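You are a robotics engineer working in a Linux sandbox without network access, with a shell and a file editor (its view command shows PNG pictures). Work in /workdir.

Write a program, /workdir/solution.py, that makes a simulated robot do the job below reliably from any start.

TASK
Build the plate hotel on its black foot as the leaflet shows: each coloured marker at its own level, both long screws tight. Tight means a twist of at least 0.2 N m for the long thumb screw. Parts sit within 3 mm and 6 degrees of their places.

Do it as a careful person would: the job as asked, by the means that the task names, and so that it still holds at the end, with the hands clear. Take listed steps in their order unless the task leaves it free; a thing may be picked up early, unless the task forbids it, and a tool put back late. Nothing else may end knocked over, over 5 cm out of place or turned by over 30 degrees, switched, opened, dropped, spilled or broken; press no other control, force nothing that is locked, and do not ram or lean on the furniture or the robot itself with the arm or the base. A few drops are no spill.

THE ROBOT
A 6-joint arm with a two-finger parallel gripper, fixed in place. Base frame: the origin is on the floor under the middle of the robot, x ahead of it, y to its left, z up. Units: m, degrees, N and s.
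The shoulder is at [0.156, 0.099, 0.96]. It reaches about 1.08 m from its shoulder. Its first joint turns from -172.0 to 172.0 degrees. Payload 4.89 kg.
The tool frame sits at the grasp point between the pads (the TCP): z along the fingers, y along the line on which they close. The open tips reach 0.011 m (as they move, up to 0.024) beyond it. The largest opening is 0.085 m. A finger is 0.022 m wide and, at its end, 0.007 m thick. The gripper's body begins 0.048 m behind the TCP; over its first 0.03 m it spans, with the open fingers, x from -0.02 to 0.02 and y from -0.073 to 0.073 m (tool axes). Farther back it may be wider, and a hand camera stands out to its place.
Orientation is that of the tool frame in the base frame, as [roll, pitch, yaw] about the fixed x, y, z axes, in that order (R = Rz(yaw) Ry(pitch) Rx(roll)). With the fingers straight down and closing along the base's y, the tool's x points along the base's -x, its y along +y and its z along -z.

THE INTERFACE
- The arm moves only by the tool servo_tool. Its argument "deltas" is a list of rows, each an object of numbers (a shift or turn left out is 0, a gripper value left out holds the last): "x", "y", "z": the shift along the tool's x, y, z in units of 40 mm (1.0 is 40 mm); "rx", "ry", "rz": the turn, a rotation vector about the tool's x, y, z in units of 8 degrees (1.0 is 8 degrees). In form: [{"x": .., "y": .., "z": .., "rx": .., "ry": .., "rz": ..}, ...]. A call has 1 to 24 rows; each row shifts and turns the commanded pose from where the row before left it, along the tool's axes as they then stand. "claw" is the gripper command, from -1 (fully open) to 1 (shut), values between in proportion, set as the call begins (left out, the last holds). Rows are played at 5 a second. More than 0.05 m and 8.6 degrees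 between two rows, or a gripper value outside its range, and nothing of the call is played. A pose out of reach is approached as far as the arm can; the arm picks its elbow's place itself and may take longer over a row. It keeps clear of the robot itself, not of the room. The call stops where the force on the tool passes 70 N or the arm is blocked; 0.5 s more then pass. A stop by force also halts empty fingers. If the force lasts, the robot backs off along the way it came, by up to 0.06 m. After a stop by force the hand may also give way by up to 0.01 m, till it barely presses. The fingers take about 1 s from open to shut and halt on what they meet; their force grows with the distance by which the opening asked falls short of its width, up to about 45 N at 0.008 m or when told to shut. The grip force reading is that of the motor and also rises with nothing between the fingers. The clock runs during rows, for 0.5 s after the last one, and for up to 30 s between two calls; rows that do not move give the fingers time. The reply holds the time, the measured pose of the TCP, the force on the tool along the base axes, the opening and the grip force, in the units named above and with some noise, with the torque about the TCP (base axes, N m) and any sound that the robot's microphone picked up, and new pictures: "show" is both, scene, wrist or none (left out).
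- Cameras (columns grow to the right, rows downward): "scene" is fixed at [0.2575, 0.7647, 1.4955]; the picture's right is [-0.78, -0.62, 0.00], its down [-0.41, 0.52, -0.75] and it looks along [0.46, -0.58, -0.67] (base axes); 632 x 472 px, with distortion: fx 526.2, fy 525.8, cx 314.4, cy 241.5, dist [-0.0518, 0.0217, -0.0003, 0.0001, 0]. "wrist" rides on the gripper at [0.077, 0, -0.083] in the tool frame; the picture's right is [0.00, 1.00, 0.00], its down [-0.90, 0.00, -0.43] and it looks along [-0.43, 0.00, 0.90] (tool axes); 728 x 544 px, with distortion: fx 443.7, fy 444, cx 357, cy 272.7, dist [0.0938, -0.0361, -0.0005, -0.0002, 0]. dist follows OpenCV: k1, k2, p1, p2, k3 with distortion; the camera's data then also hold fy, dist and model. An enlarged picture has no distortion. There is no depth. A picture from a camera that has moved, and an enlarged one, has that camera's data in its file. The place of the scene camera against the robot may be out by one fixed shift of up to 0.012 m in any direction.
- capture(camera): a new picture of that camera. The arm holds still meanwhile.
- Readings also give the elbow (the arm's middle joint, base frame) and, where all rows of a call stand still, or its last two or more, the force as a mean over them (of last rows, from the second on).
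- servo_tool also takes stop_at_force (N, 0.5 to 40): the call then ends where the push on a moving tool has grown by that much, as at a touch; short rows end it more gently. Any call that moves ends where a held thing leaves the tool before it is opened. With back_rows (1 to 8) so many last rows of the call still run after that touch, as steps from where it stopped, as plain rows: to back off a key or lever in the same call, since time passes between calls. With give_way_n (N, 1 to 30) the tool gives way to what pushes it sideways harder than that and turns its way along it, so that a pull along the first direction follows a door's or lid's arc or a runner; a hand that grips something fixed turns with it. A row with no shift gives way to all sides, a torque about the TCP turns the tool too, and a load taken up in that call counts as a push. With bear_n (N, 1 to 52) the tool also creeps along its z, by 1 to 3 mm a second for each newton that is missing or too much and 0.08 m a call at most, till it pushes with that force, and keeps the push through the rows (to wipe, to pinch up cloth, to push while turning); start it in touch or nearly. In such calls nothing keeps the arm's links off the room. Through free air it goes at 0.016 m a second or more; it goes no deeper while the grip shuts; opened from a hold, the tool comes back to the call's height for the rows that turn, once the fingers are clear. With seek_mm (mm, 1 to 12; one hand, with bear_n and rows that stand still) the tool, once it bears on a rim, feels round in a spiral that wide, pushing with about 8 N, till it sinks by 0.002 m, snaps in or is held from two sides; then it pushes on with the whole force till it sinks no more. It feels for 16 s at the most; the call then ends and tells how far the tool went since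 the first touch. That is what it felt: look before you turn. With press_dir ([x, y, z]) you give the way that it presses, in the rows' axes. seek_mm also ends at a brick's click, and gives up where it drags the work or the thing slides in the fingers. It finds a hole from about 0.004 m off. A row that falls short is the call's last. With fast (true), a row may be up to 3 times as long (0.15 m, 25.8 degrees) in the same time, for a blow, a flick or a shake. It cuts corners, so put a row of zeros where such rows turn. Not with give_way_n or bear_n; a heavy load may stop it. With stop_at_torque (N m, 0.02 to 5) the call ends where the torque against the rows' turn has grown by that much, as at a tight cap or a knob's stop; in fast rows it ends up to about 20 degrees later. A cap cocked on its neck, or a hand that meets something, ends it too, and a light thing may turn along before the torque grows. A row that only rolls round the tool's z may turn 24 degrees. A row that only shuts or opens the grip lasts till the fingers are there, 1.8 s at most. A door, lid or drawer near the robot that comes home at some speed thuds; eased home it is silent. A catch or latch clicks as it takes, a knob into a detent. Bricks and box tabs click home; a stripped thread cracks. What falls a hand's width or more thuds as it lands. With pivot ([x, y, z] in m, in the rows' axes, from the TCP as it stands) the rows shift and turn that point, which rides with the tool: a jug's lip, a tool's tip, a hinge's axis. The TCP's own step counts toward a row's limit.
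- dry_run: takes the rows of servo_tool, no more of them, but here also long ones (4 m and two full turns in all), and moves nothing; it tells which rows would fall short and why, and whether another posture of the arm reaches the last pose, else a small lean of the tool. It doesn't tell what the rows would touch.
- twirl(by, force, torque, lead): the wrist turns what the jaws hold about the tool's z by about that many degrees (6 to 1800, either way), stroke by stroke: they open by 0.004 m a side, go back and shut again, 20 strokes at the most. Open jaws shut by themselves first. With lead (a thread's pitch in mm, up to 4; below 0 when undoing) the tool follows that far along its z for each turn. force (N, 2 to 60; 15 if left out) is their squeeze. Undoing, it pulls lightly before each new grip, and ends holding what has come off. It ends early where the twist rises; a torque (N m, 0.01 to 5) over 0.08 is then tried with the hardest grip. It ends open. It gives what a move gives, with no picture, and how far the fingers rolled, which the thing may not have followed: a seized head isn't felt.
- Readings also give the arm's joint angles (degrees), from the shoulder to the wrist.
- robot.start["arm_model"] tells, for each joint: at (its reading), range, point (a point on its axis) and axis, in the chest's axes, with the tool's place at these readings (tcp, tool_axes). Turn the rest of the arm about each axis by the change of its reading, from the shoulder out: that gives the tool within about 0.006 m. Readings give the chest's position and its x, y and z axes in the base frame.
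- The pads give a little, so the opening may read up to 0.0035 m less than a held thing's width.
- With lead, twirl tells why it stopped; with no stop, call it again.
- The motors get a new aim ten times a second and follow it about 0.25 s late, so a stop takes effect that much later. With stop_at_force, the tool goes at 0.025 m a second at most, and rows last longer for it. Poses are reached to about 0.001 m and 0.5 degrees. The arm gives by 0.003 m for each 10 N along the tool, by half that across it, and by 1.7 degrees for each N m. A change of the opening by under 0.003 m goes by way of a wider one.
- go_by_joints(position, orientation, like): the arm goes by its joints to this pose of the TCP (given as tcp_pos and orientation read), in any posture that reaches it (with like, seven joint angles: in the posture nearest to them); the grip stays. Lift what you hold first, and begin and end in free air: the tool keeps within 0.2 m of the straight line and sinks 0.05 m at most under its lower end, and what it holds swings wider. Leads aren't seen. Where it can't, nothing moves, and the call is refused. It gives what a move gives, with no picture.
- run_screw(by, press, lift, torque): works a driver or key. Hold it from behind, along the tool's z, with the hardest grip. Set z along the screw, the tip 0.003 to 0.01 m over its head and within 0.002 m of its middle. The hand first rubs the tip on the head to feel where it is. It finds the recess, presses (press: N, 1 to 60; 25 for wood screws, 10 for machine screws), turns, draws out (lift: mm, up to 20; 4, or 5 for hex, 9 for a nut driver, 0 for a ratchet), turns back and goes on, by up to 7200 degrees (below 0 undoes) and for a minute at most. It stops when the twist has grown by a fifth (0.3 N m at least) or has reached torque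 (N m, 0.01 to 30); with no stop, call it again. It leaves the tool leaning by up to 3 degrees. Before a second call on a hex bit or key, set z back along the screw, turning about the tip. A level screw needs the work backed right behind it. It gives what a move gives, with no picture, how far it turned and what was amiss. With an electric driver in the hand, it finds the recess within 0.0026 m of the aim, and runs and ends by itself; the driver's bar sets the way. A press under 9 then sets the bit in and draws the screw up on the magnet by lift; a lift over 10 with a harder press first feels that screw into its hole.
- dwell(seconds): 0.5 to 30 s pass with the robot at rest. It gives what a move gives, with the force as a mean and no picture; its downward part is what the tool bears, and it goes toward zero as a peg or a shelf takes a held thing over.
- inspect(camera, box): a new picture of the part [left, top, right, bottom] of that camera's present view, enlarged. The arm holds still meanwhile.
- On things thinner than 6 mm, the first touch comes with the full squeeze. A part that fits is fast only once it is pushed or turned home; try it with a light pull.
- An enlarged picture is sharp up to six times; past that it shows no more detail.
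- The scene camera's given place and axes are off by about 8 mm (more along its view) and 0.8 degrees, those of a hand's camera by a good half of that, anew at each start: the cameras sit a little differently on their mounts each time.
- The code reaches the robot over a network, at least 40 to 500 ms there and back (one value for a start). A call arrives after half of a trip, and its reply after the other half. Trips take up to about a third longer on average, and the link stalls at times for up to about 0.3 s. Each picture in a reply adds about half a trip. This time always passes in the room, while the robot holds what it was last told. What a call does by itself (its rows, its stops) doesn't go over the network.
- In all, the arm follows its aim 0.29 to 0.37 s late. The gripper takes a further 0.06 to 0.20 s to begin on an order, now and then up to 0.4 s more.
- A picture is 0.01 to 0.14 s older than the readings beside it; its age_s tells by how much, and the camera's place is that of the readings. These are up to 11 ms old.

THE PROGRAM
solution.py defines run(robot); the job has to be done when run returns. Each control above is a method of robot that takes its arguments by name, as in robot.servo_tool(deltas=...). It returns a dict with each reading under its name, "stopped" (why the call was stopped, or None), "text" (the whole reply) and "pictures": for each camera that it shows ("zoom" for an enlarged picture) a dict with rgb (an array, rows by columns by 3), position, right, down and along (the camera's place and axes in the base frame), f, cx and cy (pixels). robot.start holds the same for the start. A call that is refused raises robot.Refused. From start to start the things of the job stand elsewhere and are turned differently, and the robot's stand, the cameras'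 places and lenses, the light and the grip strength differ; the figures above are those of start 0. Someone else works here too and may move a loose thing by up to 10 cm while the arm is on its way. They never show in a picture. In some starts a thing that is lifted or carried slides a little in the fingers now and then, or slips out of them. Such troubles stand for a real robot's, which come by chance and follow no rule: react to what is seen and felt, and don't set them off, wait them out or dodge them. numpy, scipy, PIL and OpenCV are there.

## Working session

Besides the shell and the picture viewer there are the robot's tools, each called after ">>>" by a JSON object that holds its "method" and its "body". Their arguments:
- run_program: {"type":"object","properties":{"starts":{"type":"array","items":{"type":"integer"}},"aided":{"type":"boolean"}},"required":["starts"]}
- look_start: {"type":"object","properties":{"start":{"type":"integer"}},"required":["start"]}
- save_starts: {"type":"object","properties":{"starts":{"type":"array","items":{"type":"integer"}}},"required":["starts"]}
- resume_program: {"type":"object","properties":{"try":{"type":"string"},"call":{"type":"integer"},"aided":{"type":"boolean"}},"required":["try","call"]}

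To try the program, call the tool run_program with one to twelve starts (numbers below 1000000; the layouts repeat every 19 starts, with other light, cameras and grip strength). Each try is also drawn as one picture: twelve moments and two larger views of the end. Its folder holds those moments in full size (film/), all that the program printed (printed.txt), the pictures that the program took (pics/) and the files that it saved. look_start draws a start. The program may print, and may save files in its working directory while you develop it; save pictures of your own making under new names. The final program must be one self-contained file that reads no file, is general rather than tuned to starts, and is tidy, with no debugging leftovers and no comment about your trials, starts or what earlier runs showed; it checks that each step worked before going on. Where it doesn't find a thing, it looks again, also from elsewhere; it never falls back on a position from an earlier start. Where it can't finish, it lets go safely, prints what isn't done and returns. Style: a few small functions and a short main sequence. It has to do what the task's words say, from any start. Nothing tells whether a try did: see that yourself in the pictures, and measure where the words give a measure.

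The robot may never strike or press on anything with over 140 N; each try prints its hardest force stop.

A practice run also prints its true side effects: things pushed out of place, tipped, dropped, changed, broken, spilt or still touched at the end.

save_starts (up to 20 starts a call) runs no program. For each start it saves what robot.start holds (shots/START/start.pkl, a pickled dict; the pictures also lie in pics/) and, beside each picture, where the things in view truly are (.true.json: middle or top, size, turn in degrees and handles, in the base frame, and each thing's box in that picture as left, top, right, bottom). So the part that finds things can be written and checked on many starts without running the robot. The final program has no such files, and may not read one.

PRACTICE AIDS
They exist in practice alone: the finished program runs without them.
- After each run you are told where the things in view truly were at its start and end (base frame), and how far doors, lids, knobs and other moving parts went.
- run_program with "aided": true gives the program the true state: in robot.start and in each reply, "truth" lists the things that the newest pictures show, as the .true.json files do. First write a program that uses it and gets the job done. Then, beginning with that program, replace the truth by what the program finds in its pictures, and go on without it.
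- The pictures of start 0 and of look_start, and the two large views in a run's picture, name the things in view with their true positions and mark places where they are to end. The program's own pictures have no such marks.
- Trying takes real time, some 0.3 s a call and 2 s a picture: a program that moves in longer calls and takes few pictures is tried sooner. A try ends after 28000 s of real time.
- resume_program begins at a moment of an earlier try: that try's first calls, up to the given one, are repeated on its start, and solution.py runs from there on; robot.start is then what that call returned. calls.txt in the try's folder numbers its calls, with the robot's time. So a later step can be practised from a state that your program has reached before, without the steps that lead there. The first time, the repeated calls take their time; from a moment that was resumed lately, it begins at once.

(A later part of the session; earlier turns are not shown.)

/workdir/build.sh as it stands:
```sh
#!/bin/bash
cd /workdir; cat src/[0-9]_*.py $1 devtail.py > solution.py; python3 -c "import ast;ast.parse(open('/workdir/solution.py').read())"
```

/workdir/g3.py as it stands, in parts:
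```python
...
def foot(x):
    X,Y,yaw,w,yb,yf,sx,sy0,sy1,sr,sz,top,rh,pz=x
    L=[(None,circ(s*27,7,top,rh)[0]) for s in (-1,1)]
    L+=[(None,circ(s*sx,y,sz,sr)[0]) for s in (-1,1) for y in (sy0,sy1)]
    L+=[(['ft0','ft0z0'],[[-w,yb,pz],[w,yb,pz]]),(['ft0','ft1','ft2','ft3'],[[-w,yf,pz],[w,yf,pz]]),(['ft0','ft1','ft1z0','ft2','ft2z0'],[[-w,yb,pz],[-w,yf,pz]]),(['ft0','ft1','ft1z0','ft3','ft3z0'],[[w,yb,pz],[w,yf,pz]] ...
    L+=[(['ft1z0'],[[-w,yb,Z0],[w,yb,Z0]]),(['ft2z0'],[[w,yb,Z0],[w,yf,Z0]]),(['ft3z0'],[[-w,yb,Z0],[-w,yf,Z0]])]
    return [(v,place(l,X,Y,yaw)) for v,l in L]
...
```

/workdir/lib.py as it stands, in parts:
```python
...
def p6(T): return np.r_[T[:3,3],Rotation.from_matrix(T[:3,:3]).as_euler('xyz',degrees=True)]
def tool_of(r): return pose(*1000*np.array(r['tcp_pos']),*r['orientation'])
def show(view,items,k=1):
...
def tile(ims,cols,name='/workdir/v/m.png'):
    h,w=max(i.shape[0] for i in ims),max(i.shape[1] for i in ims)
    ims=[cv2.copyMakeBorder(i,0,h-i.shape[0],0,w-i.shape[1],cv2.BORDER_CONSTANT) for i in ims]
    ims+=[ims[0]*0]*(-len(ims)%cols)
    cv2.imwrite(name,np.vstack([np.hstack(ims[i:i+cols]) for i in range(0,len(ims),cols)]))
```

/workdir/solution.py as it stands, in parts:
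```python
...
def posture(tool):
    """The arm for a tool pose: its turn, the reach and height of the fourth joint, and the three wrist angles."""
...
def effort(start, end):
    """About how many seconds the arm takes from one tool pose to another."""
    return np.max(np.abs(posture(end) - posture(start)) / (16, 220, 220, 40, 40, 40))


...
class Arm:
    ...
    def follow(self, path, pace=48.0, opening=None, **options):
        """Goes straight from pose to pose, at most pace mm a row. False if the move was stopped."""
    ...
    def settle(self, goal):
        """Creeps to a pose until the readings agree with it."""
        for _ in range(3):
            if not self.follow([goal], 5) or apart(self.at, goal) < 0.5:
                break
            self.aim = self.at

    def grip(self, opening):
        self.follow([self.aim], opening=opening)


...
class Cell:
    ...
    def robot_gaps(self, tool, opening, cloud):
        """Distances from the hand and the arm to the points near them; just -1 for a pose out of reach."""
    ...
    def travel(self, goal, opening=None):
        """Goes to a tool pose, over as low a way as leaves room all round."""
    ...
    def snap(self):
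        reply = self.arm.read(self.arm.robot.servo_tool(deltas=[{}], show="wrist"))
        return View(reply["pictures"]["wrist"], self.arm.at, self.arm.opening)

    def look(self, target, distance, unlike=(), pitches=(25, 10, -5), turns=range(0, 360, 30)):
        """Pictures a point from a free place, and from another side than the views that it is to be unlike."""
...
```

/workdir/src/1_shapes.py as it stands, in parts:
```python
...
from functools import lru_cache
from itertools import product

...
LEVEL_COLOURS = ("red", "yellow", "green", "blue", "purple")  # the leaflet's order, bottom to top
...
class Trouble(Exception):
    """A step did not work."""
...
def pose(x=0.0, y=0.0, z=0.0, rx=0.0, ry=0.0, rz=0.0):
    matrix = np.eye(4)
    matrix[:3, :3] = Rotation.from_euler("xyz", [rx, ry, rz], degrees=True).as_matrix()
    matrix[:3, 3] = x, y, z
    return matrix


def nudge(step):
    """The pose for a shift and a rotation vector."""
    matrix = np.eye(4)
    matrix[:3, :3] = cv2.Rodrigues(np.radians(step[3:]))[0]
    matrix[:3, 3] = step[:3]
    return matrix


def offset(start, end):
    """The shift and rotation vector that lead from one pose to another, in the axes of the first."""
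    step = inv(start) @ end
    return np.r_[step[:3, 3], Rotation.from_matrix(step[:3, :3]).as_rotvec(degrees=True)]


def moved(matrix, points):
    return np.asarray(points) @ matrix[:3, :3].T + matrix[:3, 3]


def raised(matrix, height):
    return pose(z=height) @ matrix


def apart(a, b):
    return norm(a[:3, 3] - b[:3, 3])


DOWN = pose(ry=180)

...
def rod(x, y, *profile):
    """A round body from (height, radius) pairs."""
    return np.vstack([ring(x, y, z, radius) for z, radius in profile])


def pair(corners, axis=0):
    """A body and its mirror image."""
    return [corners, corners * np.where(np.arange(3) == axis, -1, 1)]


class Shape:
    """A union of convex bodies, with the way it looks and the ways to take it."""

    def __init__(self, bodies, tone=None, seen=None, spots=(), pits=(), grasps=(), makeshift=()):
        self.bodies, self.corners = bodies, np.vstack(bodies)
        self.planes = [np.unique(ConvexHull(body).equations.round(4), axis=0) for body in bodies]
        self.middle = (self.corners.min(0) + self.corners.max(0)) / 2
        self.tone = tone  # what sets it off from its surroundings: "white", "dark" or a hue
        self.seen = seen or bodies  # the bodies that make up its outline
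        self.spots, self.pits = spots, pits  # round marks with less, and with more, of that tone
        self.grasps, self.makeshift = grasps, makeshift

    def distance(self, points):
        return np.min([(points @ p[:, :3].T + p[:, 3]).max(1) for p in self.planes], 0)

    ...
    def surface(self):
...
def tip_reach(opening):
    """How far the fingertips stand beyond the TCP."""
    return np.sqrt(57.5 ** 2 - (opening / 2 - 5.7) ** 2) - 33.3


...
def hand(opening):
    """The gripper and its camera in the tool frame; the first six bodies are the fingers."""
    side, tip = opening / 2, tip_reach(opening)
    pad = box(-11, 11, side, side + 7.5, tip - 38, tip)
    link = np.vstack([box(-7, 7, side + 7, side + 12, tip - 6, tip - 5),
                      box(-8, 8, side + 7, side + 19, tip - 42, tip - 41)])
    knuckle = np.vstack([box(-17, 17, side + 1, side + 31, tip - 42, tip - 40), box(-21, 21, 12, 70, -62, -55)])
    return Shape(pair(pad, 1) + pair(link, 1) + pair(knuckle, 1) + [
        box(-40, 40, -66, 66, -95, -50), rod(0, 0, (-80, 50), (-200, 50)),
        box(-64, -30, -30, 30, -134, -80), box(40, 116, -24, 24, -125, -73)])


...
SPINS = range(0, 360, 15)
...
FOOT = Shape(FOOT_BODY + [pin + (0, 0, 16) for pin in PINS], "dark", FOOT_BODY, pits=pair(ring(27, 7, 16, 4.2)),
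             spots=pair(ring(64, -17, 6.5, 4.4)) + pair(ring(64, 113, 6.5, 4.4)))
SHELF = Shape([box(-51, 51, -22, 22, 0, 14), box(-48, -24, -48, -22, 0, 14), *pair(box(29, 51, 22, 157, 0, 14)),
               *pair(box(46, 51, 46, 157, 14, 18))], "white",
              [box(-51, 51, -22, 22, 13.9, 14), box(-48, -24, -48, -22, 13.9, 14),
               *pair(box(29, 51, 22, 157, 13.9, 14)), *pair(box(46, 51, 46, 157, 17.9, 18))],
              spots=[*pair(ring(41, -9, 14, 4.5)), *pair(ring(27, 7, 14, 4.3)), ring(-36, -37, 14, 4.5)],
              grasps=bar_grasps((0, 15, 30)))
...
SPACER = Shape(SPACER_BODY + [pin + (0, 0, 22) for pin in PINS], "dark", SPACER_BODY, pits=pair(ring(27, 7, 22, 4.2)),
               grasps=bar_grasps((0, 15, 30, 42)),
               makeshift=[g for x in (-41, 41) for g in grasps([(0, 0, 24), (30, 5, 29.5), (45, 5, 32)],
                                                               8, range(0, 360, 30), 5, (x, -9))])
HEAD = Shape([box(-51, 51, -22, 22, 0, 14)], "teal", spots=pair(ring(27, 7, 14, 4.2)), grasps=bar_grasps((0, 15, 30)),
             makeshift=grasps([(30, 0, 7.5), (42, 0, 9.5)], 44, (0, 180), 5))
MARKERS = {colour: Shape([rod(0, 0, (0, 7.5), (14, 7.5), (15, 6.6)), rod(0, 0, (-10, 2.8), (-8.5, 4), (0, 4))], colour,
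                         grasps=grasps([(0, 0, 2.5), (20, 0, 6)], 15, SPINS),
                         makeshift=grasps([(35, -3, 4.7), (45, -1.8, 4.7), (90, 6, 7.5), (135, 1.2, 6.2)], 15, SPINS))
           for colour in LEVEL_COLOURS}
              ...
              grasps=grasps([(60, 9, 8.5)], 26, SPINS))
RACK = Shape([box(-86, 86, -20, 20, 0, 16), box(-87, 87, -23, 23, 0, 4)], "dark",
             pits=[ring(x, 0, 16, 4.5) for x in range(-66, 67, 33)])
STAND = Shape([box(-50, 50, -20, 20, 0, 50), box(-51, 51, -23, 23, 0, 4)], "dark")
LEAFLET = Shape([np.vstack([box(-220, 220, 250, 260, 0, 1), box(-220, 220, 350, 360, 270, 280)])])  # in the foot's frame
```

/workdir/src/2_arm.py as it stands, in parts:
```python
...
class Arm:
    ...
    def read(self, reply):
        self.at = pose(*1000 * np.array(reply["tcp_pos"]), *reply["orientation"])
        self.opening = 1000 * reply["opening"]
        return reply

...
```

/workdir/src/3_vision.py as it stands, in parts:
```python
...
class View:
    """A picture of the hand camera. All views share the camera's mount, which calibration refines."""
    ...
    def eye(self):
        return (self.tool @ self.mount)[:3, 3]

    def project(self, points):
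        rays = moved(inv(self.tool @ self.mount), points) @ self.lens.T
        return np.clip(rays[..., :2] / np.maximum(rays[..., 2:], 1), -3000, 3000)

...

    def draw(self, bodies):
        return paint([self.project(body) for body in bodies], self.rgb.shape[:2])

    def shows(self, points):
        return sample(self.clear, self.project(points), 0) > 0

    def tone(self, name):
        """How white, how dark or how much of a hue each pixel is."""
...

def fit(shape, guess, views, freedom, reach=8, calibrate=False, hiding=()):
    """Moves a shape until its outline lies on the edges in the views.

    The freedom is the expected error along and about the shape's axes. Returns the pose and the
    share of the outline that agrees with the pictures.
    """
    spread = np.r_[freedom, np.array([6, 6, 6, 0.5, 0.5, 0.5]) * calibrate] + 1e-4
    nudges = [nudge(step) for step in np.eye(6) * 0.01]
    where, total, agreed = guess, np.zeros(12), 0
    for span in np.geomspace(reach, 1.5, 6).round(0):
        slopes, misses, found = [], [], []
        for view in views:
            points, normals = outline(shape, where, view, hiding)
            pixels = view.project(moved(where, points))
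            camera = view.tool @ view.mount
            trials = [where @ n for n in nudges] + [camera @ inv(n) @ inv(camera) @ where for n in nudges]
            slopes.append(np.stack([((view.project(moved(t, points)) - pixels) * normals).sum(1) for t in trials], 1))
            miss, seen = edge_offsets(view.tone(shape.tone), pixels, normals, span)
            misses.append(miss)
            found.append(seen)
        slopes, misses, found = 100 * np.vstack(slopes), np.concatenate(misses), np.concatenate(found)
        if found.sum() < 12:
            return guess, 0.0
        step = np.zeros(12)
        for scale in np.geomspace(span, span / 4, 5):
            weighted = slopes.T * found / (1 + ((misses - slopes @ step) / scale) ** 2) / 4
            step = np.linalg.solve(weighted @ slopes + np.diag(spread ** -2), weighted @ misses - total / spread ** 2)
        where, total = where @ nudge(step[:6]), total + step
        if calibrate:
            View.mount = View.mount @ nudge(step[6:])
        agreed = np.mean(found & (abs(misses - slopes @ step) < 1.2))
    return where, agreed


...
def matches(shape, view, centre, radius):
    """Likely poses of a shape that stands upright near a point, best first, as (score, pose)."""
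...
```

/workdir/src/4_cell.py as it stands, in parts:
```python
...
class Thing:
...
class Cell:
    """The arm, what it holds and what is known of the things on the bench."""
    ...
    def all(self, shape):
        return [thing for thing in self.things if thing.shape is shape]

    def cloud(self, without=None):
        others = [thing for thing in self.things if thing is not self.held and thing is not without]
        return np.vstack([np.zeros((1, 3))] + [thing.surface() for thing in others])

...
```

```bash
cd /workdir; cat >> lib.py <<'E'
MOUNT0=View.mount.copy()
def load(run):
    run=glob.glob(f'/workdir/runs/{run}')[0]
    log=pickle.load(open(run+'/log.pkl','rb')); files=sorted(glob.glob(run+'/pics/*_wrist.png'))[1:]
    es=[(i+1,e) for i,e in enumerate(log) if 'wrist' in e['pics']]
    assert len(es)==len(files),(len(es),len(files))
    View.mount=log[-1]['mount']
    def mk(i):
        n,e=es[i]; v=View(dict(e['pics']['wrist'],rgb=cv2.imread(files[i])[:,:,::-1]),tool_of(e),1000*e['opening']); v.n=n; v.e=e; return v
    return log,es,mk
def truth(s):
    return json.load(open(f'/workdir/shots/{s%19}/pics/000_scene.true.json'))['things']
class FakeRobot:
    start=dict(tcp_pos=[.5,0,1.15],orientation=[180,0,180],opening=.085)
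E
cat > src/5_finding.py <<'E'
# ---------------------------------------------------------------- finding the things

UPRIGHT = (10, 10, 0.3, 0.1, 0.1, 10)  # freedoms of a fit
ROUGH = (10, 10, 4, 0.5, 0.5, 10)
ANY = (8, 8, 8, 20, 20, 20)


def half_turn(shape):
    return pose(*shape.middle[:2], rz=180) @ pose(*-shape.middle[:2])


def clashes(cell, shape, where, without=None):
    """Whether a shape there would take up the room of a known thing."""
    return (shape.distance(moved(inv(where), cell.cloud(without))) < -2.5).sum() > 40


def spot(cell, shape, views, count, freedom=UPRIGHT):
    """Adds the upright things of a shape that the views show, until that many are known."""
    hits = [(score, moved(where, shape.middle), view) for view in views
            for score, where in matches(shape, view, view.centre(cell.bench), 400)[:14]]
    found = []
    for _, middle, view in sorted(hits, key=lambda hit: -hit[0]):
        known = [thing.middle for thing in cell.things] + [moved(w, shape.middle) for q, w in found if q > 0.88]
        if all(norm(middle - other) > 25 for other in known):
            for _, guess in matches(shape, view, np.r_[middle[:2], cell.bench], 15)[:1]:
                where, quality = max((fit(shape, g, [view], freedom, 6) for g in (guess, guess @ half_turn(shape))),
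                                     key=lambda result: result[1])
                shown = view.shows(moved(where, np.vstack(shape.seen))).mean()
                found.append((quality * min(1, shown + 0.15), where))
    for quality, where in sorted(found, key=lambda item: -item[0]):
        if quality > 0.72 and len(cell.all(shape)) < count and not clashes(cell, shape, where):
            cell.things.append(Thing(shape, where))
            print('  Q', round(quality, 2), end='')  # DEV
        elif not clashes(cell, shape, where) and quality > 0.55: print('  (rej', round(quality, 2), end=')')  # DEV


def blobs(view, colour):
    """The middles and areas of the patches of a colour in a view."""
    mask = (view.tone(colour) > 0.13) & (view.clear > 0)
    _, _, stats, middles = cv2.connectedComponentsWithStats(mask.astype(np.uint8))
    return [(middle, area) for middle, area in zip(middles[1:], stats[1:, 4]) if area > 25]


def marker_places(cell, colour, views):
    """Where the views show patches of a marker's colour and size, nearest to the foot first."""
    places = []
    for view in views:
        for middle, area in blobs(view, colour):
            place = view.centre(cell.bench + 14, middle)
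            if 110 < area * (norm(place - view.eye) / view.lens[0, 0]) ** 2 < 560:
                places.append(place)
    return sorted(places, key=lambda place: norm(place - cell.foot.middle))


def marker_pose(shape, place, views):
    """The pose and the fit of a marker that two or more views show near a place."""
    sights = []
    for view in views:
        patches = [(norm(middle - view.project(place)), middle) for middle, area in blobs(view, shape.tone) if area > 120]
        sights += [(view, view.ray(middle)) for miss, middle in sorted(patches, key=lambda p: p[0])[:1] if miss < 120]
    if len(sights) < 2:
        return None, 0.0
    across = [np.eye(3) - np.outer(ray, ray) for _, ray in sights]
    middle = np.linalg.solve(sum(across), sum(a @ view.eye for a, (view, _) in zip(across, sights)))
    stances = [(0, 0), (180, 0)] + list(product((45, 90), range(0, 360, 45)))
    where, quality = max((fit(shape, pose(*middle, ry=lean, rz=turn) @ pose(z=-6), [view for view, _ in sights],
                              (4, 4, 4, 25, 25, 0), 6) for lean, turn in stances), key=lambda result: result[1])
    axis = where[:3, 2]
    lean, turn = np.degrees(np.arccos(np.clip(axis[2], -1, 1))), np.degrees(np.arctan2(axis[1], axis[0]))
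    if not 12 < lean < 168:
        lean, turn = round(lean / 180) * 180, 0
    return pose(*moved(where, (0, 0, 6)), ry=lean, rz=turn) @ pose(z=-6), quality


E
python3 - <<'E'
s=open('src/3_vision.py').read()
s=s.replace('''    def draw(self, bodies):''','''    def centre(self, height, pixel=(364, 250)):
        """The point at a height that a pixel shows."""
        ray = self.ray(pixel)
        return self.eye + ray * (height - self.eye[2]) / ray[2]

    def draw(self, bodies):''')
open('src/3_vision.py','w').write(s)
E
cat > t2.py <<'E'
from lib import *
NAMES={'hotel shelf':SHELF,'spacer block':SPACER,'head block':HEAD}
for s in map(int,sys.argv[1:]):
    log,es,mk=load(f'014_start{s}'); M=View.mount; View.mount=MOUNT0; t0=time.time()
    V=[mk(i) for i in range(5)]
    cell=Cell(FakeRobot); print('start',s,end='')
    for nm,n in (('FOOT',1),('SHELF',5),('SPACER',4),('HEAD',1),('RACK',1),('STAND',1)):
        print(' ',nm,end=''); spot(cell,globals()[nm],V[:1] if nm=='FOOT' else V[1:],n,ROUGH)
    cell.foot=cell.all(FOOT)[0]; View.mount=M; V=[mk(i) for i in range(len(es))]; print(' t',round(time.time()-t0))
    for t in cell.things:
        vs=[v for v in V[:9] if v.shows(t.middle[None])[0]]
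        t.pose=pose(*t.pose[:2,3],739.5,rz=p6(t.pose)[5])
        t.pose,t.q=fit(t.shape,t.pose,vs,UPRIGHT,12)
    errs=[]
    for T in truth(s):
        if T['name'] in NAMES:
            c=np.array(T['centre'])*1000; t=min(cell.all(NAMES[T['name']]),key=lambda t:norm(t.middle-c))
            errs.append(f"{norm((t.middle-c)[:2]):.1f}/{(p6(t.pose)[5]-T['yaw']+180)%360-180:.0f}/{t.q:.2f}")
    print('   ',' '.join(errs))
    for sh in (RACK,STAND):
        for t in cell.all(sh): print('   ',p6(inv(cell.foot.pose)@t.pose)[[0,1,5]],round(t.q,2),end='')
    print()
    for T in truth(s):
        if 'marker' in T['name']:
            col=T['name'].split()[0]; pl=marker_places(cell,col,V[:5]); c=np.array(T['centre'])*1000
            W,q=marker_pose(MARKERS[col],pl[0],V[5:9])
            print('   ',col[0],f'{norm(pl[0]-c):.0f}',T['tilt'],'-' if W is None else f'{np.degrees(np.arccos(np.clip(W[2,2],-1,1))):.0f} {moved(W,(0,0,2.5))-c} {q:.2f}',end='')
    print()
    if len(sys.argv)==2: tile([show(v,[(t.shape,t.pose) for t in cell.things]) for v in V[1:]],3)
E
(python3 t2.py 0 1 2 3 4 > v/a.txt 2>&1 &  python3 t2.py 5 6 7 8 9 > v/b.txt 2>&1; wait); cat v/a.txt v/b.txt
```

```text
start 0  FOOT  Q 0.97  SHELF  Q 1.0  Q 1.0  Q 0.95  Q 0.94  Q 0.89  SPACER  Q 1.0  Q 0.99  Q 0.98  Q 0.98  HEAD  Q 0.87  (rej 0.77)  (rej 0.73)  RACK  Q 0.84  STAND  Q 0.91  (rej 0.56)  (rej 0.56) t 48
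    0.3/0/0.93 0.5/0/0.94 0.4/0/0.94 0.2/0/0.90 0.8/0/0.90 0.6/0/0.97 0.7/-0/0.99 1.1/-0/0.96 0.2/1/1.00 0.1/-0/0.73
    [   0.1 -121.7  179.9] 0.8    [-416.   152.7  163. ] 0.89
    r 3 180 180 [0.5 0.2 0.7] 0.92    y 4 0 0 [0.5 0.2 0.3] 0.87    g 3 0 0 [-0.4 -0.1  0.3] 0.96    b 4 0 0 [-0.3  0.   0.3] 0.96    p 3 0 0 [-0.3 -0.2  0.4] 0.92
start 1  FOOT  Q 1.0  SHELF  Q 1.0  Q 1.0  Q 0.99  Q 0.97  Q 0.9  SPACER  Q 0.99  Q 0.95  Q 0.92  Q 0.9  HEAD  Q 1.0  (rej 1.0)  RACK  Q 0.88  STAND  Q 0.88 t 49
    1.0/0/0.89 0.8/1/0.86 0.5/-0/0.90 1.3/0/0.88 0.3/1/0.88 1.2/-0/0.85 1.4/1/0.89 1.5/0/0.72 0.6/1/0.84 0.3/0/0.78
    [  -0.1 -121.5   -0. ] 0.77    [-465.1   98.1  173.6] 0.77
    r 2 0 0 [ 0.  -0.4  0.3] 0.88    y 6 0 0 [-0.2 -0.6  0.2] 0.76    g 6 0 0 [ 0.2 -1.3  0.1] 0.86    b 7 90 87 [ 0.1 -0.7 -0.2] 0.76    p 4 0 0 [-0.1 -0.5 -0.2] 0.96
start 2  FOOT  Q 0.92  SHELF  Q 0.98  Q 0.98  Q 0.93  Q 0.92  Q 0.92  SPACER  Q 1.0  Q 0.97  Q 0.96  Q 0.9  (rej 0.78)  HEAD  Q 0.9  (rej 0.9)  (rej 0.87)  (rej 0.85)  RACK  (rej 0.61)  STAND  Q 0.8  (rej 0.71) t 47
    2.0/-1/0.79 2.1/0/0.70 2.0/0/0.82 1.8/-1/0.71 1.7/-0/0.73 2.7/-0/0.78 2.1/-0/0.78 1.5/1/0.56 1.4/-1/0.78 0.7/-0/0.69
    [  36.4 -113.2 -179.8] 0.3
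    r 6 90 92 [-1.2  0.5 -0.2] 0.87    y 5 0 0 [-0.5  1.7  1.2] 0.84    g 7 0 0 [-1.   1.5  0.9] 0.89    b 5 0 0 [1.4 1.3 1.9] 0.89    p 7 0 0 [0.1 0.5 1.5] 0.85
start 3  FOOT  Q 0.99  SHELF  Q 1.0  Q 0.98  Q 0.95  Q 0.93  Q 0.9  SPACER  Q 0.97  Q 0.96  Q 0.96  Q 0.93  HEAD  Q 0.93  RACK  Q 0.88  STAND  Q 0.92  (rej 0.57)  (rej 0.57) t 48
    0.4/0/0.96 0.3/-0/0.93 0.8/0/0.96 0.1/0/0.92 0.7/0/0.99 0.4/-0/0.91 0.4/0/0.96 0.6/-0/0.91 0.3/-0/0.96 0.7/-0/0.86
    [  -0.1 -121.6  180. ] 0.8    [-454.5  154.   171.8] 0.9
    r 3 0 0 [ 0.1 -0.6  0.8] 0.92    y 3 0 0 [-0.6 -0.2  0.7] 0.87    g 2 180 180 [0.5 0.1 1. ] 0.80    b 3 0 0 [ 0.3 -0.9  0.6] 0.96    p 3 0 0 [ 0.1 -0.1  0.8] 0.85
start 4  FOOT  Q 1.0  SHELF  Q 1.0  Q 1.0  Q 1.0  Q 0.94  Q 0.93  SPACER  Q 0.99  Q 0.98  Q 0.97  Q 0.96  (rej 0.93)  HEAD  Q 1.0  RACK  Q 0.82  STAND  Q 0.86  (rej 0.62)  (rej 0.6)  (rej 0.56) t 49
    0.7/0/0.92 1.0/0/0.81 0.5/0/0.89 1.0/0/0.85 1.4/1/0.92 1.5/-0/0.83 0.3/-0/0.96 354.6/38/0.85 1.0/0/0.75 0.8/1/0.97
    [  -0.2 -121.4   -0.1] 0.78    [-427.5  176.3  160.3] 0.92
    r 4 0 0 [0.1 0.4 0. ] 0.92    y 4 0 0 [ 0.2 -0.7 -0.4] 0.81    g 2 0 180 [-0.3 -1.   8.3] 0.88    b 3 0 0 [ 0.2 -1.6 -1.2] 0.92    p 4 0 0 [-0.9 -1.7 -0.3] 0.91
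start 5  FOOT  Q 0.99  SHELF  Q 1.0  Q 1.0  Q 0.98  Q 0.92  Q 0.9  SPACER  Q 0.99  Q 0.97  Q 0.96  Q 0.95  HEAD  Q 0.98  RACK  Q 0.82  STAND  Q 0.84 t 47
    0.6/-0/0.81 1.2/0/0.74 0.8/0/0.89 1.4/1/0.77 0.3/0/0.88 0.9/-0/0.93 1.3/1/0.89 0.5/1/0.77 1.0/1/0.93 0.7/0/1.00
    [   0.  -121.5  180. ] 0.78    [-437.   128.2  154.3] 0.77
    r 3 0 0 [ 1.  -0.4  0. ] 0.89    y 3 0 -    g 2 0 0 [0.2 0.3 0. ] 0.84    b 3 0 0 [ 0.3 -1.  -0.1] 0.91    p 3 0 0 [ 0.1 -1.2 -0.6] 0.91
start 6  FOOT  Q 0.94  SHELF  Q 0.92  Q 0.92  Q 0.92  Q 0.9  Q 0.9  (rej 0.88)  (rej 0.8)  SPACER  Q 0.99  Q 0.93  Q 0.88  Q 0.82  (rej 0.79)  (rej 0.69)  HEAD  Q 0.9  RACK  (rej 0.7)  (rej 0.63)  STAND  Q 0.96  (rej 0.69)  (rej 0.57) t 50
    134.7/-3/0.92 0.7/0/0.75 0.4/0/0.88 0.2/1/0.76 0.9/0/0.92 0.6/0/0.87 0.6/0/0.90 332.6/-81/0.76 0.6/1/0.93 0.5/0/0.82
    [-442.7  220.8  165.7] 0.72
    r 4 0 0 [-0.3 -0.3 -0.1] 0.91    y 6 96 91 [-0.3  0.1  0.5] 0.87    g 3 0 0 [-0.2 -0.9 -0.3] 0.88    b 5 0 0 [-0.6 -0.7 -0.3] 0.86    p 3 0 0 [-0.  -0.5 -0.1] 0.91
start 7  FOOT  Q 0.97  SHELF  Q 0.98  Q 0.98  Q 0.95  Q 0.92  Q 0.89  SPACER  Q 0.98  Q 0.97  Q 0.92  Q 0.84  HEAD  Q 0.93  (rej 0.93)  RACK  Q 0.9  STAND  Q 0.84 t 48
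    0.8/0/0.91 0.1/0/0.77 0.6/0/0.91 0.2/-0/0.84 0.2/0/0.96 0.6/0/0.89 0.5/1/0.94 0.1/0/0.91 0.4/1/0.89 0.6/0/0.88
    [  -0.  -121.6  180. ] 0.76    [-307.   108.1 -176. ] 0.76
    r 2 0 0 [ 0.1 -0.2  0.4] 0.94    y 4 0 0 [0.2 0.1 0.9] 0.79    g 4 0 180 [-0.   0.1  9.5] 0.79    b 4 0 0 [ 0.1 -0.2  1. ] 0.94    p 4 0 0 [-0.4 -0.2  1. ] 0.87
start 8  FOOT  Q 0.97  SHELF  Q 1.0  Q 1.0  Q 1.0  Q 1.0  Q 0.93  (rej 0.58)  SPACER  Q 1.0  Q 0.98  Q 0.94  Q 0.94  HEAD  Q 0.88  (rej 0.87)  RACK  Q 0.75  (rej 0.58)  (rej 0.58)  (rej 0.57)  STAND  Q 0.89  (rej 0.71)  (rej 0.66)  (rej 0.65)  (rej 0.63)  (rej 0.62)  (rej 0.6)  (rej 0.56) t 49
    0.7/-0/0.93 0.8/0/0.92 0.5/-0/0.96 0.3/0/0.91 0.2/0/0.98 1.4/0/1.00 0.4/0/1.00 0.3/-0/0.93 0.5/-0/0.96 0.2/1/0.73
    [   0.  -121.8   -0. ] 0.78    [-452.1  165.4  164.2] 0.83
    r 3 0 0 [-0.4  0.2  1.2] 0.93    y 3 0 -    g 3 0 0 [-0.   0.1  1.3] 0.86    b 2 0 0 [-0.   0.4  1.2] 0.87    p 2 0 0 [-0.3  0.3  0.9] 0.88
start 9  FOOT  Q 0.94  SHELF  Q 1.0  Q 1.0  Q 0.99  Q 0.98  Q 0.9  SPACER  Q 1.0  Q 1.0  Q 0.99  Q 0.99  (rej 0.92)  HEAD  Q 0.98  (rej 0.93)  RACK  Q 0.82  STAND  Q 0.94  (rej 0.63)  (rej 0.59)  (rej 0.59) t 50
    0.1/0/0.90 156.5/-137/0.90 0.8/0/0.95 0.3/0/0.86 0.2/-0/0.96 0.3/-0/0.90 0.3/0/0.94 0.4/0/0.95 1.0/-0/0.99 0.9/0/0.94
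    [   6.3 -105.1  175.8] 0.71    [-429.9  185.1 -179.9] 0.9
    r 7 90 90 [0.  0.1 0. ] 0.91    y 3 0 0 [0.6 0.1 0.7] 0.89    g 3 0 0 [0.1 0.1 0.3] 0.91    b 7 94 98 [0.6 0.2 0. ] 0.90    p 4 38 34 [ 0.8 -0.3  0.1] 0.91
```

```bash
cd /workdir; python3 - <<'E'
s=open('src/3_vision.py').read()
s=s.replace('''def fit(shape, guess, views, freedom, reach=8, calibrate=False, hiding=()):
    """Moves a shape until its outline lies on the edges in the views.

    The freedom is the expected error along and about the shape's axes. Returns the pose and the
    share of the outline that agrees with the pictures.
    """
    spread = np.r_[freedom, np.array([6, 6, 6, 0.5, 0.5, 0.5]) * calibrate] + 1e-4
    nudges = [nudge(step) for step in np.eye(6) * 0.01]
''','''def fit(shape, guess, views, freedom, reach=8, axes=None, calibrate=False, hiding=()):
    """Moves a shape until its outline lies on the edges in the views, looking up to reach pixels away.

    The freedom is the expected error along and about the axes (the base's, at the shape's middle,
    if left out). Returns the pose and the share of the outline that agrees with the pictures.
    """
    axes = pose(*moved(guess, shape.middle)) if axes is None else axes
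    spread = np.r_[freedom, np.array([6, 6, 6, 0.5, 0.5, 0.5]) * calibrate] + 1e-4
    nudges = [nudge(step) for step in np.eye(6) * 0.01]
''')
s=s.replace("trials = [where @ n for n in nudges] + [camera @ inv(n) @ inv(camera) @ where for n in nudges]",
 "trials = [axes @ n @ inv(axes) @ where for n in nudges]\n            trials += [camera @ inv(n) @ inv(camera) @ where for n in nudges]")
s=s.replace("where, total = where @ nudge(step[:6]), total + step","where, total = axes @ nudge(step[:6]) @ inv(axes) @ where, total + step")
open('src/3_vision.py','w').write(s)
s=open('src/1_shapes.py').read()
s=s.replace("pits=(), grasps=(), makeshift=()):","pits=(), grasps=(), makeshift=(), spins=(0,)):")
s=s.replace("    def __init__(self, bodies, tone=None,","    def __init__(self, name, bodies, tone=None,")
s=s.replace("        self.bodies, self.corners = bodies, np.vstack(bodies)","        self.name, self.bodies, self.corners = name, bodies, np.vstack(bodies)")
s=s.replace("        self.grasps, self.makeshift = grasps, makeshift\n","        self.grasps, self.makeshift = grasps, makeshift  # for building, and for moving it to a better place\n        self.spins = [pose(rz=spin) for spin in spins]  # turns that leave it as it is\n")
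s=s.replace("return Shape(pair(pad","return Shape(\"hand\", pair(pad")
a=s.index("MARKERS = {"); b=s.index("RACK = Shape")
s=s[:a]+'''MARKER_BODY = [rod(0, 0, (0, 7.5), (14, 7.5), (15, 6.6)), rod(0, 0, (-10, 2.8), (-8.5, 4), (0, 4))]
ENDWISE = [g._replace(pose=g.pose @ pose(rz=90)) for g in grasps([(90, 6, 2.5)], 25, (0,), 4)]
MARKERS = [Shape(f"{colour} marker", MARKER_BODY, colour, spins=SPINS, grasps=grasps([(0, 0, 2.5), (20, 0, 6)], 15, (0,)),
                 makeshift=grasps([(35, -3, 4.7), (45, -1.8, 4.7), (90, 6, 7.5), (135, 1.2, 6.2)], 15, (0,)) + ENDWISE)
           for colour in LEVEL_COLOURS]
KNOB = rod(0, 0, (6, 12.3), (7, 13), (20, 13), (21, 12.3))
SCREW = Shape("screw", [KNOB, rod(0, 0, (0, 7.5), (6, 7.5)), rod(0, 0, (-180, 2.5), (0, 2.5))], "dark", [KNOB], spins=SPINS,
              grasps=[g for g in grasps([(60, 9, 8.5)], 26, (0,)) if g.pose[2, 0] > 0])
'''+s[b:]
for k,n in (('FOOT','foot'),('SHELF','shelf'),('SPACER','spacer'),('HEAD','head block'),('RACK','rack'),('STAND','screw stand'),('LEAFLET','leaflet')):
    s=s.replace(f'\n{k} = Shape(',f'\n{k} = Shape("{n}", ')
open('src/1_shapes.py','w').write(s)
E
cat > src/5_finding.py <<'E'
# ---------------------------------------------------------------- finding the things

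FLAT = (8, 8, 0.3, 0.1, 0.1, 8)  # freedoms of a fit: for a thing whose height and tilt are known,
ROUGH = (10, 10, 4, 0.5, 0.5, 10)  # and for one that is seen before calibration
STOCK = {SHELF: 5, SPACER: 4, HEAD: 1, STAND: 1}


def best(results):
    """Of (pose, quality) pairs, the one that fits best."""
    return max(results, key=lambda result: result[1], default=(None, 0.0))


def clashes(cell, shape, where):
    """Whether a shape there would take up the room of a known thing."""
    points = moved(where, shape.surface()[::7])
    return any(np.mean(t.shape.distance(moved(inv(t.pose), points)) < 3) > 0.3 for t in cell.things)


def spot(cell, shape, views, count, freedom):
    """Adds the upright things of a shape that the views show, until that many are known."""
    half_turn = pose(*shape.middle[:2], rz=180) @ pose(*-shape.middle[:2])
    hits = [(score, where, view) for view in views if len(cell.all(shape)) < count
            for score, where in matches(shape, view, view.centre(cell.bench), 400)[:14]]
    doubtful = []
    for _, where, view in sorted(hits, key=lambda hit: -hit[0]):
        if len(cell.all(shape)) < count and not clashes(cell, shape, where):
            closer = matches(shape, view, np.r_[moved(where, shape.middle)[:2], cell.bench], 15)[:1]
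            where, quality = best(fit(shape, guess @ turn, [view], freedom, 6)
                                  for _, guess in closer for turn in (np.eye(4), half_turn))
            if quality > 0.72 and view.shows(moved(where, np.vstack(shape.seen))).mean() > 0.8:
                if quality < 0.88:
                    doubtful.append((quality, where))
                elif not clashes(cell, shape, where):
                    cell.things.append(Thing(shape, where))
    for _, where in sorted(doubtful, key=lambda item: -item[0]):
        if len(cell.all(shape)) < count and not clashes(cell, shape, where):
            cell.things.append(Thing(shape, where))


def blobs(view, colour):
    """The middles and areas of the patches of a colour in a view."""
    mask = (view.tone(colour) > 0.13) & (view.clear > 0)
    _, _, stats, middles = cv2.connectedComponentsWithStats(mask.astype(np.uint8))
    return [(middle, area) for middle, area in zip(middles[1:], stats[1:, 4]) if area > 25]


def marker_places(cell, colour, views):
    """Where the views show patches of a marker's colour and size, nearest to the foot first."""
    places = []
    for view in views:
        for middle, area in blobs(view, colour):
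            place = view.centre(cell.bench + 14, middle)
            size = area * (norm(place - view.eye) / view.lens[0, 0]) ** 2
            if 90 < size < 560 and all(norm(place - other) > 30 for other in places):
                places.append(place)
    return sorted(places, key=lambda place: norm(place - cell.foot.middle))


def sockets(cell):
    """The poses of a marker in each hole of the rack."""
    return [rack.pose @ pose(x, 0, 16) for rack in cell.all(RACK) for x in range(-66, 67, 33)]


def marker_pose(cell, shape, place, views):
    """The pose and the fit of a marker that two or more views show near a place."""
    rays = {}
    for view in views:
        patches = [middle for middle, area in blobs(view, shape.tone) if area > 120 and view.shows(place[None])[0]]
        if patches:
            rays[view] = view.ray(min(patches, key=lambda middle: norm(middle - view.project(place))))
    if min((a @ b for a, b in product(rays.values(), repeat=2)), default=1) > 0.92:
        return None, 0.0
    across = {view: np.eye(3) - np.outer(ray, ray) for view, ray in rays.items()}
    middle = np.linalg.solve(sum(across.values()), sum(a @ view.eye for view, a in across.items()))
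    cloud, results = cell.cloud(), []
    for lean, turn in [(0, 0), (180, 0), *product((45, 90), range(0, 360, 45))]:
        where, quality = fit(shape, pose(*middle, ry=lean, rz=turn) @ pose(z=-6), list(rays), (4, 4, 4, 25, 25, 25), 6)
        axis = where[:3, 2]
        lean, turn = np.degrees([np.arccos(np.clip(axis[2], -1, 1)), np.arctan2(axis[1], axis[0])])
        lean = lean if 12 < lean < 168 else 180 * round(lean / 180)
        where = pose(*moved(where, (0, 0, 6)), ry=lean, rz=turn) @ pose(z=-6)
        over_bench = moved(where, shape.corners)[:, 2].min() - cell.bench
        resting = abs(over_bench) < 3 or (over_bench > 0 and cell.gaps(shape, where, cloud).min() < 3)
        seated = lean == 0 and any(apart(where, socket) < 3 for socket in sockets(cell))
        results.append((where, quality - 0.3 * (not resting) + 0.2 * seated))
    return best(results)


def find_marker(cell, shape, far, close):
    """Adds a marker, taking close views of it where those at hand do not do."""
    for place in marker_places(cell, shape.tone, far + close)[:3]:
        where, quality = marker_pose(cell, shape, place, close)
        fresh = []
        while quality < 0.8 and len(fresh) < 3:
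            fresh.append(cell.look(place, 220, fresh, pitches=(-5, -20, 10)))
            where, quality = best([(where, quality), marker_pose(cell, shape, place, fresh)])
        close += fresh
        if quality > 0.6:
            cell.things.append(Thing(shape, where))
            return


def find_foot(cell):
    """Finds the foot, and with it the fixed things before and behind it."""
    views = []
    for x, y in ((720, -40), (650, 200), (650, -280), (800, -40), (550, -40)):
        views.append(cell.look(np.array([x, y, cell.bench]), 620, views[3:]))
        spot(cell, FOOT, views[-1:], 1, ROUGH)
        if cell.all(FOOT):
            cell.foot = cell.all(FOOT)[0]
            cell.things.append(Thing(LEAFLET, cell.foot.pose))
            return views
    raise Trouble("the foot was not found")


def overview(cell, shift=0, pitches=(25, 10, -5)):
    """Pictures of the whole bench from high up."""
    places = [moved(cell.foot.pose, (x + shift, 0, 0)) for x in (470, 170, -130, -420)]
    places.sort(key=lambda place: place[1], reverse=cell.arm.at[1, 3] > cell.foot.pose[1, 3])
    return [cell.look(place, 620, pitches=pitches) for place in places]


def calibrate(cell, far):
    """Fits the camera's mount and the foot to views from all round; returns the close ones."""
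    close = [cell.look(moved(cell.foot.pose, (0, -20, 16)), 290, turns=(turn, turn - 15, turn + 15), pitches=pitches)
             for turn, pitches in ((-90, (0, 15)), (0, (-15, 0)), (90, (0, 15)), (140, (25, 10)))]
    views = close + [view for view in far if view.shows(cell.foot.middle[None])[0]]
    where, quality = fit(FOOT, cell.foot.pose, views, (10, 10, 5, 0, 0, 3), 24, calibrate=True)
    where, quality = fit(FOOT, pose(*where[:3, 3], rz=heading(where)), views, (1, 1, 1, 0, 0, 1), 3, calibrate=True)
    if quality < 0.7:
        raise Trouble("the views of the foot do not agree")
    cell.foot.pose, cell.bench = where, where[2, 3]
    rack, quality = fit(RACK, where @ pose(y=-122), close, FLAT)
    cell.things = [cell.foot, Thing(LEAFLET, where)] + [Thing(RACK, rack)] * bool(quality > 0.5) + cell.all(STAND) + cell.all(SCREW)
    return close


def find_screws(cell, views):
    """Finds the stand and notes the screws in it."""
    cell.things = [thing for thing in cell.things if thing.placed or thing.shape not in (STAND, SCREW)]
    spot(cell, STAND, views, 1, ROUGH)
    for stand, x in product(cell.all(STAND), (-30, 30)):
        cell.things.append(Thing(SCREW, stand.pose @ pose(x, 0, 185)))


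def survey(cell, far=None, close=None):
    """Finds all loose things anew; looks from other places while any is missing."""
    far, close = far or overview(cell), close or []
    cell.things = [thing for thing in cell.things if thing.placed or thing.shape in (FOOT, LEAFLET, RACK)]
    for shift, pitches in ((0, None), (130, (-5, 10)), (-100, (40, 25))):
        views = overview(cell, shift, pitches) if pitches else far
        for shape, count in STOCK.items():
            spot(cell, shape, views, count, FLAT)
        if not any(not screw.placed for screw in cell.all(SCREW)):
            cell.things += [Thing(SCREW, stand.pose @ pose(x, 0, 185)) for stand in cell.all(STAND) for x in (-30, 30)]
        for shape in MARKERS:
            if not cell.all(shape):
                find_marker(cell, shape, views, close)
        if all(len(cell.all(shape)) == count for shape, count in [*STOCK.items(), *product(MARKERS, [1])]):
            return


E
cat > src/6_handling.py <<'E'
# ---------------------------------------------------------------- taking and placing

HOVER = 45


def crowding(cell, tool, opening, cloud):
    """A cost for how near the robot comes to things on its way down to a tool pose."""
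    cost = 0
    for height in (0, 20, HOVER):
        gaps = cell.robot_gaps(raised(tool, height), opening, cloud)
        if gaps.min() < 0.8:
            return np.inf
        cost = max(cost, np.exp(-gaps / 2).sum())
    return cost


def can_take(cell, shape, where, choices, cloud):
    return any(crowding(cell, where @ spin @ grasp.pose, grasp.opening, cloud) < 25
               for grasp in choices if grasp.opening - grasp.width > 8 for spin in shape.spins)


def release_height(cell, goal, grasp):
    """How far short of a goal the hand must let go, so that the fingertips touch nothing."""
    seat = goal[2, 3] if goal[2, 2] > 0.9 else cell.bench
    return max(0, seat + 1.2 - moved(goal @ grasp.pose, hand(grasp.width).bodies[0])[:, 2].min())


def plan(cell, thing, choices, goals):
    """The best free way to bring a thing to one of the goals, as (its pose, grasp, goal), or None."""
    here, there, known = cell.cloud(), cell.cloud(thing), {}
    least, way = 60, None
    for grasp, spin in product(sorted(choices, key=lambda grasp: grasp.cost), thing.shape.spins):
        start = thing.pose @ spin @ grasp.pose
        cost = grasp.cost + effort(cell.arm.aim, start) / 4
        cost += crowding(cell, start, grasp.opening, here) if cost < least else 0
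        for goal in goals if cost < least else ():
            short = release_height(cell, goal, grasp)
            end = raised(goal, short) @ grasp.pose
            total = cost + short / 2 + effort(start, end) / 4
            if total < least and short < 6:
                key = (grasp.opening, *end.round(2).ravel())
                if key not in known:
                    known[key] = crowding(cell, end, grasp.opening, there)
                if total + known[key] < least:
                    least, way = total + known[key], (thing.pose @ spin, grasp, goal)
    return way


def confirm(cell, thing, freedom=FLAT, axes=None):
    """Refines a thing's pose with a picture from where the hand is."""
    view = cell.snap()
    where, quality = best(fit(thing.shape, thing.pose, [view], freedom, reach, axes) for reach in (8, 24))
    print("   confirm", thing.shape.name, offset(thing.pose, where), round(quality, 2))  # DEV
    if quality < 0.5 or apart(where, thing.pose) > 10:
        raise Trouble(f"the {thing.shape.name} is not where it was")
    thing.pose = where


def pick(cell, thing, grasp):
    arm = cell.arm
    cell.travel(raised(thing.pose @ grasp.pose, HOVER), grasp.opening)
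    if thing.shape is SCREW:
        confirm(cell, thing, (0.5, 0.5, 0.5, 2, 2, 0), thing.pose @ pose(z=-158))
    else:
        confirm(cell, thing)
    tool = thing.pose @ grasp.pose
    arm.settle(raised(tool, 28))
    arm.follow([tool], 5, stop_at_force=5)
    if apart(arm.at, tool) < 2.5:
        arm.grip(0)
        print("   gripped", offset(tool, arm.at), arm.opening)  # DEV
        if abs(arm.opening - grasp.width) < 2.5:
            cell.held, cell.in_hand = thing, inv(grasp.pose)
            out = thing.pose @ pose(z=55) @ grasp.pose if thing.shape is SCREW else raised(tool, 25)
            if not arm.follow([out], 5, stop_at_force=15):
                raise Trouble(f"the {thing.shape.name} did not come up")
            return
        arm.grip(grasp.opening)
    arm.follow([raised(tool, HOVER)], 10)
    raise Trouble(f"the fingers did not get round the {thing.shape.name}")


def check_hold(cell, grasp):
    """Measures how the held thing lies in the fingers."""
    view, shape = cell.snap(), cell.held.shape
    if abs(cell.arm.opening - grasp.width) > 3:
        raise Trouble(f"the {shape.name} has left the fingers")
    pads, where, quality = view.tool @ pose(z=15), None, 0
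    for x, z in ((0, 0), (0, 4), (-4, 2), (4, 2), (0, 8)):
        if quality < 0.75:
            guess = view.tool @ pose(x, 0, z) @ cell.in_hand
            where, quality = best([(where, quality), fit(shape, guess, [view], (4, 0.6, 3, 1, 5, 1), 12, pads)])
    print("   hold", offset(pads, where @ inv(cell.in_hand) @ pose(z=15)), round(quality, 2))  # DEV
    if quality > 0.5:
        cell.in_hand = inv(view.tool) @ where


def release(cell, grasp):
    cell.arm.grip(grasp.opening)
    cell.held = None
    cell.arm.follow([raised(cell.arm.aim, HOVER)], 12)


def put(cell, grasp, goal):
    """Lowers the held thing onto its goal until it is felt to sit, and lets go."""
    arm, thing = cell.arm, cell.held
    above = 25 if thing.shape is SHELF else 14
    short = release_height(cell, goal, grasp)
    cell.travel(raised(goal, above + 6) @ inv(cell.in_hand))
    for shift in ((0, 0), (0, 0), (1.5, 0), (-1.5, 0), (0, 1.5), (0, -1.5)):
        check_hold(cell, grasp)
        tool = pose(*shift) @ goal @ inv(cell.in_hand)
        arm.settle(raised(tool, above))
        arm.follow([raised(tool, short if short else -3)], 3, stop_at_force=8)
        print("   put", thing.shape.name, (arm.at @ inv(tool) @ goal)[:3, 3] - goal[:3, 3], round(short, 1))  # DEV
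        if arm.at[2, 3] - tool[2, 3] < short + 2.5:
            thing.pose = goal
            release(cell, grasp)
            return confirm(cell, thing)
        arm.follow([raised(tool, above + 6)], 8)
    raise Trouble(f"the {thing.shape.name} would not go down")


def carry(cell, thing, choices, goals):
    """Brings a thing to one of the goals. False if there is no free way."""
    way = plan(cell, thing, choices, goals)
    if way:
        thing.pose, grasp, goal = way
        print(f"t={LOG.log[-1].get('t')} carry", thing.shape.name, p6(thing.pose), "to", p6(goal), "cost", round(grasp.cost, 1), posture(thing.pose @ grasp.pose)[3:])  # DEV
        pick(cell, thing, grasp)
        (insert if thing.shape is SCREW else put)(cell, grasp, goal)
    return bool(way)


# ---------------------------------------------------------------- making awkward things ready

def seat(cell, level, upper=False):
    """The pose of a level's shelf, or of the block on it."""
    return cell.foot.pose @ pose(z=16 + 36 * level + 14 * upper)


def tower(cell):
    """Points on the finished tower."""
    return np.vstack([moved(seat(cell, level, shape is SPACER), shape.surface()[::2])
                      for level in range(5) for shape in (SHELF, SPACER)])


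def free_places(cell, thing, stance, choices, cloud):
    """Poses on the bench near a thing, in that stance and clear of all else, from which it could be taken."""
    shape = thing.shape
    spots = [cell.foot.pose @ pose(x, y) for x, y in product(range(-400, 521, 40), range(-160, 161, 40))]
    for spot_, turn in product(sorted(spots, key=lambda s: apart(s, thing.pose)), range(0, 360, 45)):
        where = spot_ @ pose(rz=turn) @ stance
        if cell.gaps(shape, raised(where, 1), cloud).min() > 18 and can_take(cell, shape, where, choices, cloud):
            yield where


def make_ready(cell, thing):
    """Moves a thing that the finished tower, its stance or its distance would keep from being taken."""
    shape, ghost = thing.shape, tower(cell)
    for _ in range(3):
        cloud = np.vstack([cell.cloud(thing), ghost])
        if can_take(cell, shape, thing.pose, shape.grasps, cloud) and (shape not in MARKERS or thing.pose[2, 2] > 0.7):
            return
        choices = shape.grasps + shape.makeshift
        if shape in MARKERS:
            holes = [hole @ spin for hole in sockets(cell) for spin in shape.spins
                     if all(apart(hole, other.pose) > 18 for other in cell.things if other.shape in MARKERS)]
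            if carry(cell, thing, choices, holes):
                return
            slanting = [grasp for grasp in shape.makeshift if grasp.pose[2, 2] < -0.6]
            lying = islice(free_places(cell, thing, pose(z=7.5, ry=90), slanting, cell.cloud(thing)), 40)
            goals = [where @ pose(rz=spin) for where in lying for spin in (0, 180)]
        else:
            goals = list(islice(free_places(cell, thing, np.eye(4), shape.grasps[:2], cloud), 40))
        if not carry(cell, thing, choices, goals):
            return


E
cat > src/7_job.py <<'E'
# ---------------------------------------------------------------- the screws

TIP = Shape("tip", [rod(0, 0, (-180, 2.5), (-120, 2.5))], "not teal")


def insert(cell, grasp, goal):
    """Lowers the held screw through the stack onto its thread, and lets go."""
    arm, screw = cell.arm, cell.held
    middle = seat(cell, 4, True) @ pose(0, 2, 14)
    cell.travel(pose(*(middle - goal)[:3, 3]) @ raised(goal, 192) @ inv(cell.in_hand))
    cell.snap()
    tool = goal @ inv(cell.in_hand)
    arm.follow([raised(tool, 190)], 10)
    arm.settle(raised(tool, 185))
    cell.snap()
    arm.follow([raised(tool, 0)], 5, stop_at_force=4)
    print("   inserted", arm.at[:3, 3] - tool[:3, 3])  # DEV
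    cell.snap()
    screw.pose = arm.at @ cell.in_hand
    release(cell, grasp)


def tighten(cell, screw):
    arm = cell.arm
    tool = pose(*moved(screw.pose, (0, 0, 8 + tip_reach(26)))) @ DOWN
    cell.travel(raised(tool, HOVER), 40)
    confirm(cell, screw, (2, 2, 0.5, 0, 0, 0))
    tool = pose(*moved(screw.pose, (0, 0, 8 + tip_reach(26)))) @ DOWN
    arm.settle(raised(tool, 25))
    arm.follow([tool], 5, stop_at_force=5)
    for _ in range(4):
        reply = arm.read(arm.robot.twirl(by=1800, lead=0.8, torque=0.35))
        print(reply["text"])
    arm.aim = arm.at
    arm.follow([raised(arm.at, HOVER)], 12)


# ---------------------------------------------------------------- the job

def let_go(cell):
    """Frees the hand after a trouble: what is still held goes back to where it was taken from."""
    arm = cell.arm
    if cell.held and arm.opening > 3:
        tool = cell.held.pose @ inv(cell.in_hand)
        try:
            cell.travel(raised(tool, 55))
        except Trouble:
            tool = raised(arm.at, cell.bench - arm.at[2, 3])
        arm.follow([tool], 5, stop_at_force=6)
        arm.grip(arm.opening + 12)
        arm.follow([raised(arm.at, HOVER)], 12)
    cell.held = None


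def install(cell, shape, goal):
    """Brings a thing of a shape to its place in the hotel; after a trouble, looks round and tries again."""
    for _ in range(6):
        try:
            for thing in [t for t in cell.things if t.shape.grasps and not t.placed and t.shape is not SCREW]:
                make_ready(cell, thing)
            loose = [thing for thing in cell.all(shape) if not thing.placed]
            for thing in sorted(loose, key=lambda thing: apart(thing.pose, goal)):
                if carry(cell, thing, shape.grasps, [goal @ spin for spin in shape.spins]):
                    thing.placed = True
                    return thing
            raise Trouble(f"no {shape.name} was found that can be taken")
        except Trouble as trouble:
            print(f"Looking again: {trouble}.")
            let_go(cell)
            survey(cell)
    raise Trouble(f"a {shape.name} could not be put in its place")


def get_bearings(cell):
    far = find_foot(cell) + overview(cell)
    find_screws(cell, far)
    survey(cell, far[-4:], calibrate(cell, far))


def run(robot):
    cell = Cell(robot)
    get_bearings(cell)
    for t in cell.things: print("  ", t.shape.name, p6(t.pose))  # DEV
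    for level, marker in enumerate(MARKERS):
        shelf = install(cell, SHELF, seat(cell, level))
        install(cell, marker, shelf.pose @ pose(-36, -37, 14))
        head = install(cell, SPACER if level < 4 else HEAD, seat(cell, level, upper=True))
    for x in (-27, 27):
        tighten(cell, install(cell, SCREW, head.pose @ pose(x, 7, 14)))
E
python3 - <<'E'
s=open('/workdir/src/1_shapes.py').read()
s=s.replace("from itertools import product","from itertools import islice, product")
s=s.replace('''DOWN = pose(ry=180)''','''def heading(matrix):
    return np.degrees(np.arctan2(matrix[1, 0], matrix[0, 0]))


DOWN = pose(ry=180)''')
open('/workdir/src/1_shapes.py','w').write(s)
E
./build.sh; python3 -c "exec(open('solution.py').read()); print([(len(s.grasps),len(s.makeshift),len(s.surface())) for s in (SHELF,SPACER,HEAD,MARKERS[0],SCREW,LEAFLET,FOOT)]); print(p6(SCREW.grasps[0].pose), SCREW.grasps[0].pose.round(2)[:3,:3].tolist())"
```

```text
[(60, 0, 1984), (84, 240, 988), (60, 16, 568), (6, 20, 156), (2, 0, 426), (0, 0, 7526), (0, 0, 4598)]
[ 11.6   0.   20.4 180.  -60.  180. ] [[-0.5, 0.0, -0.87], [0.0, 1.0, 0.0], [0.87, 0.0, -0.5]]
```

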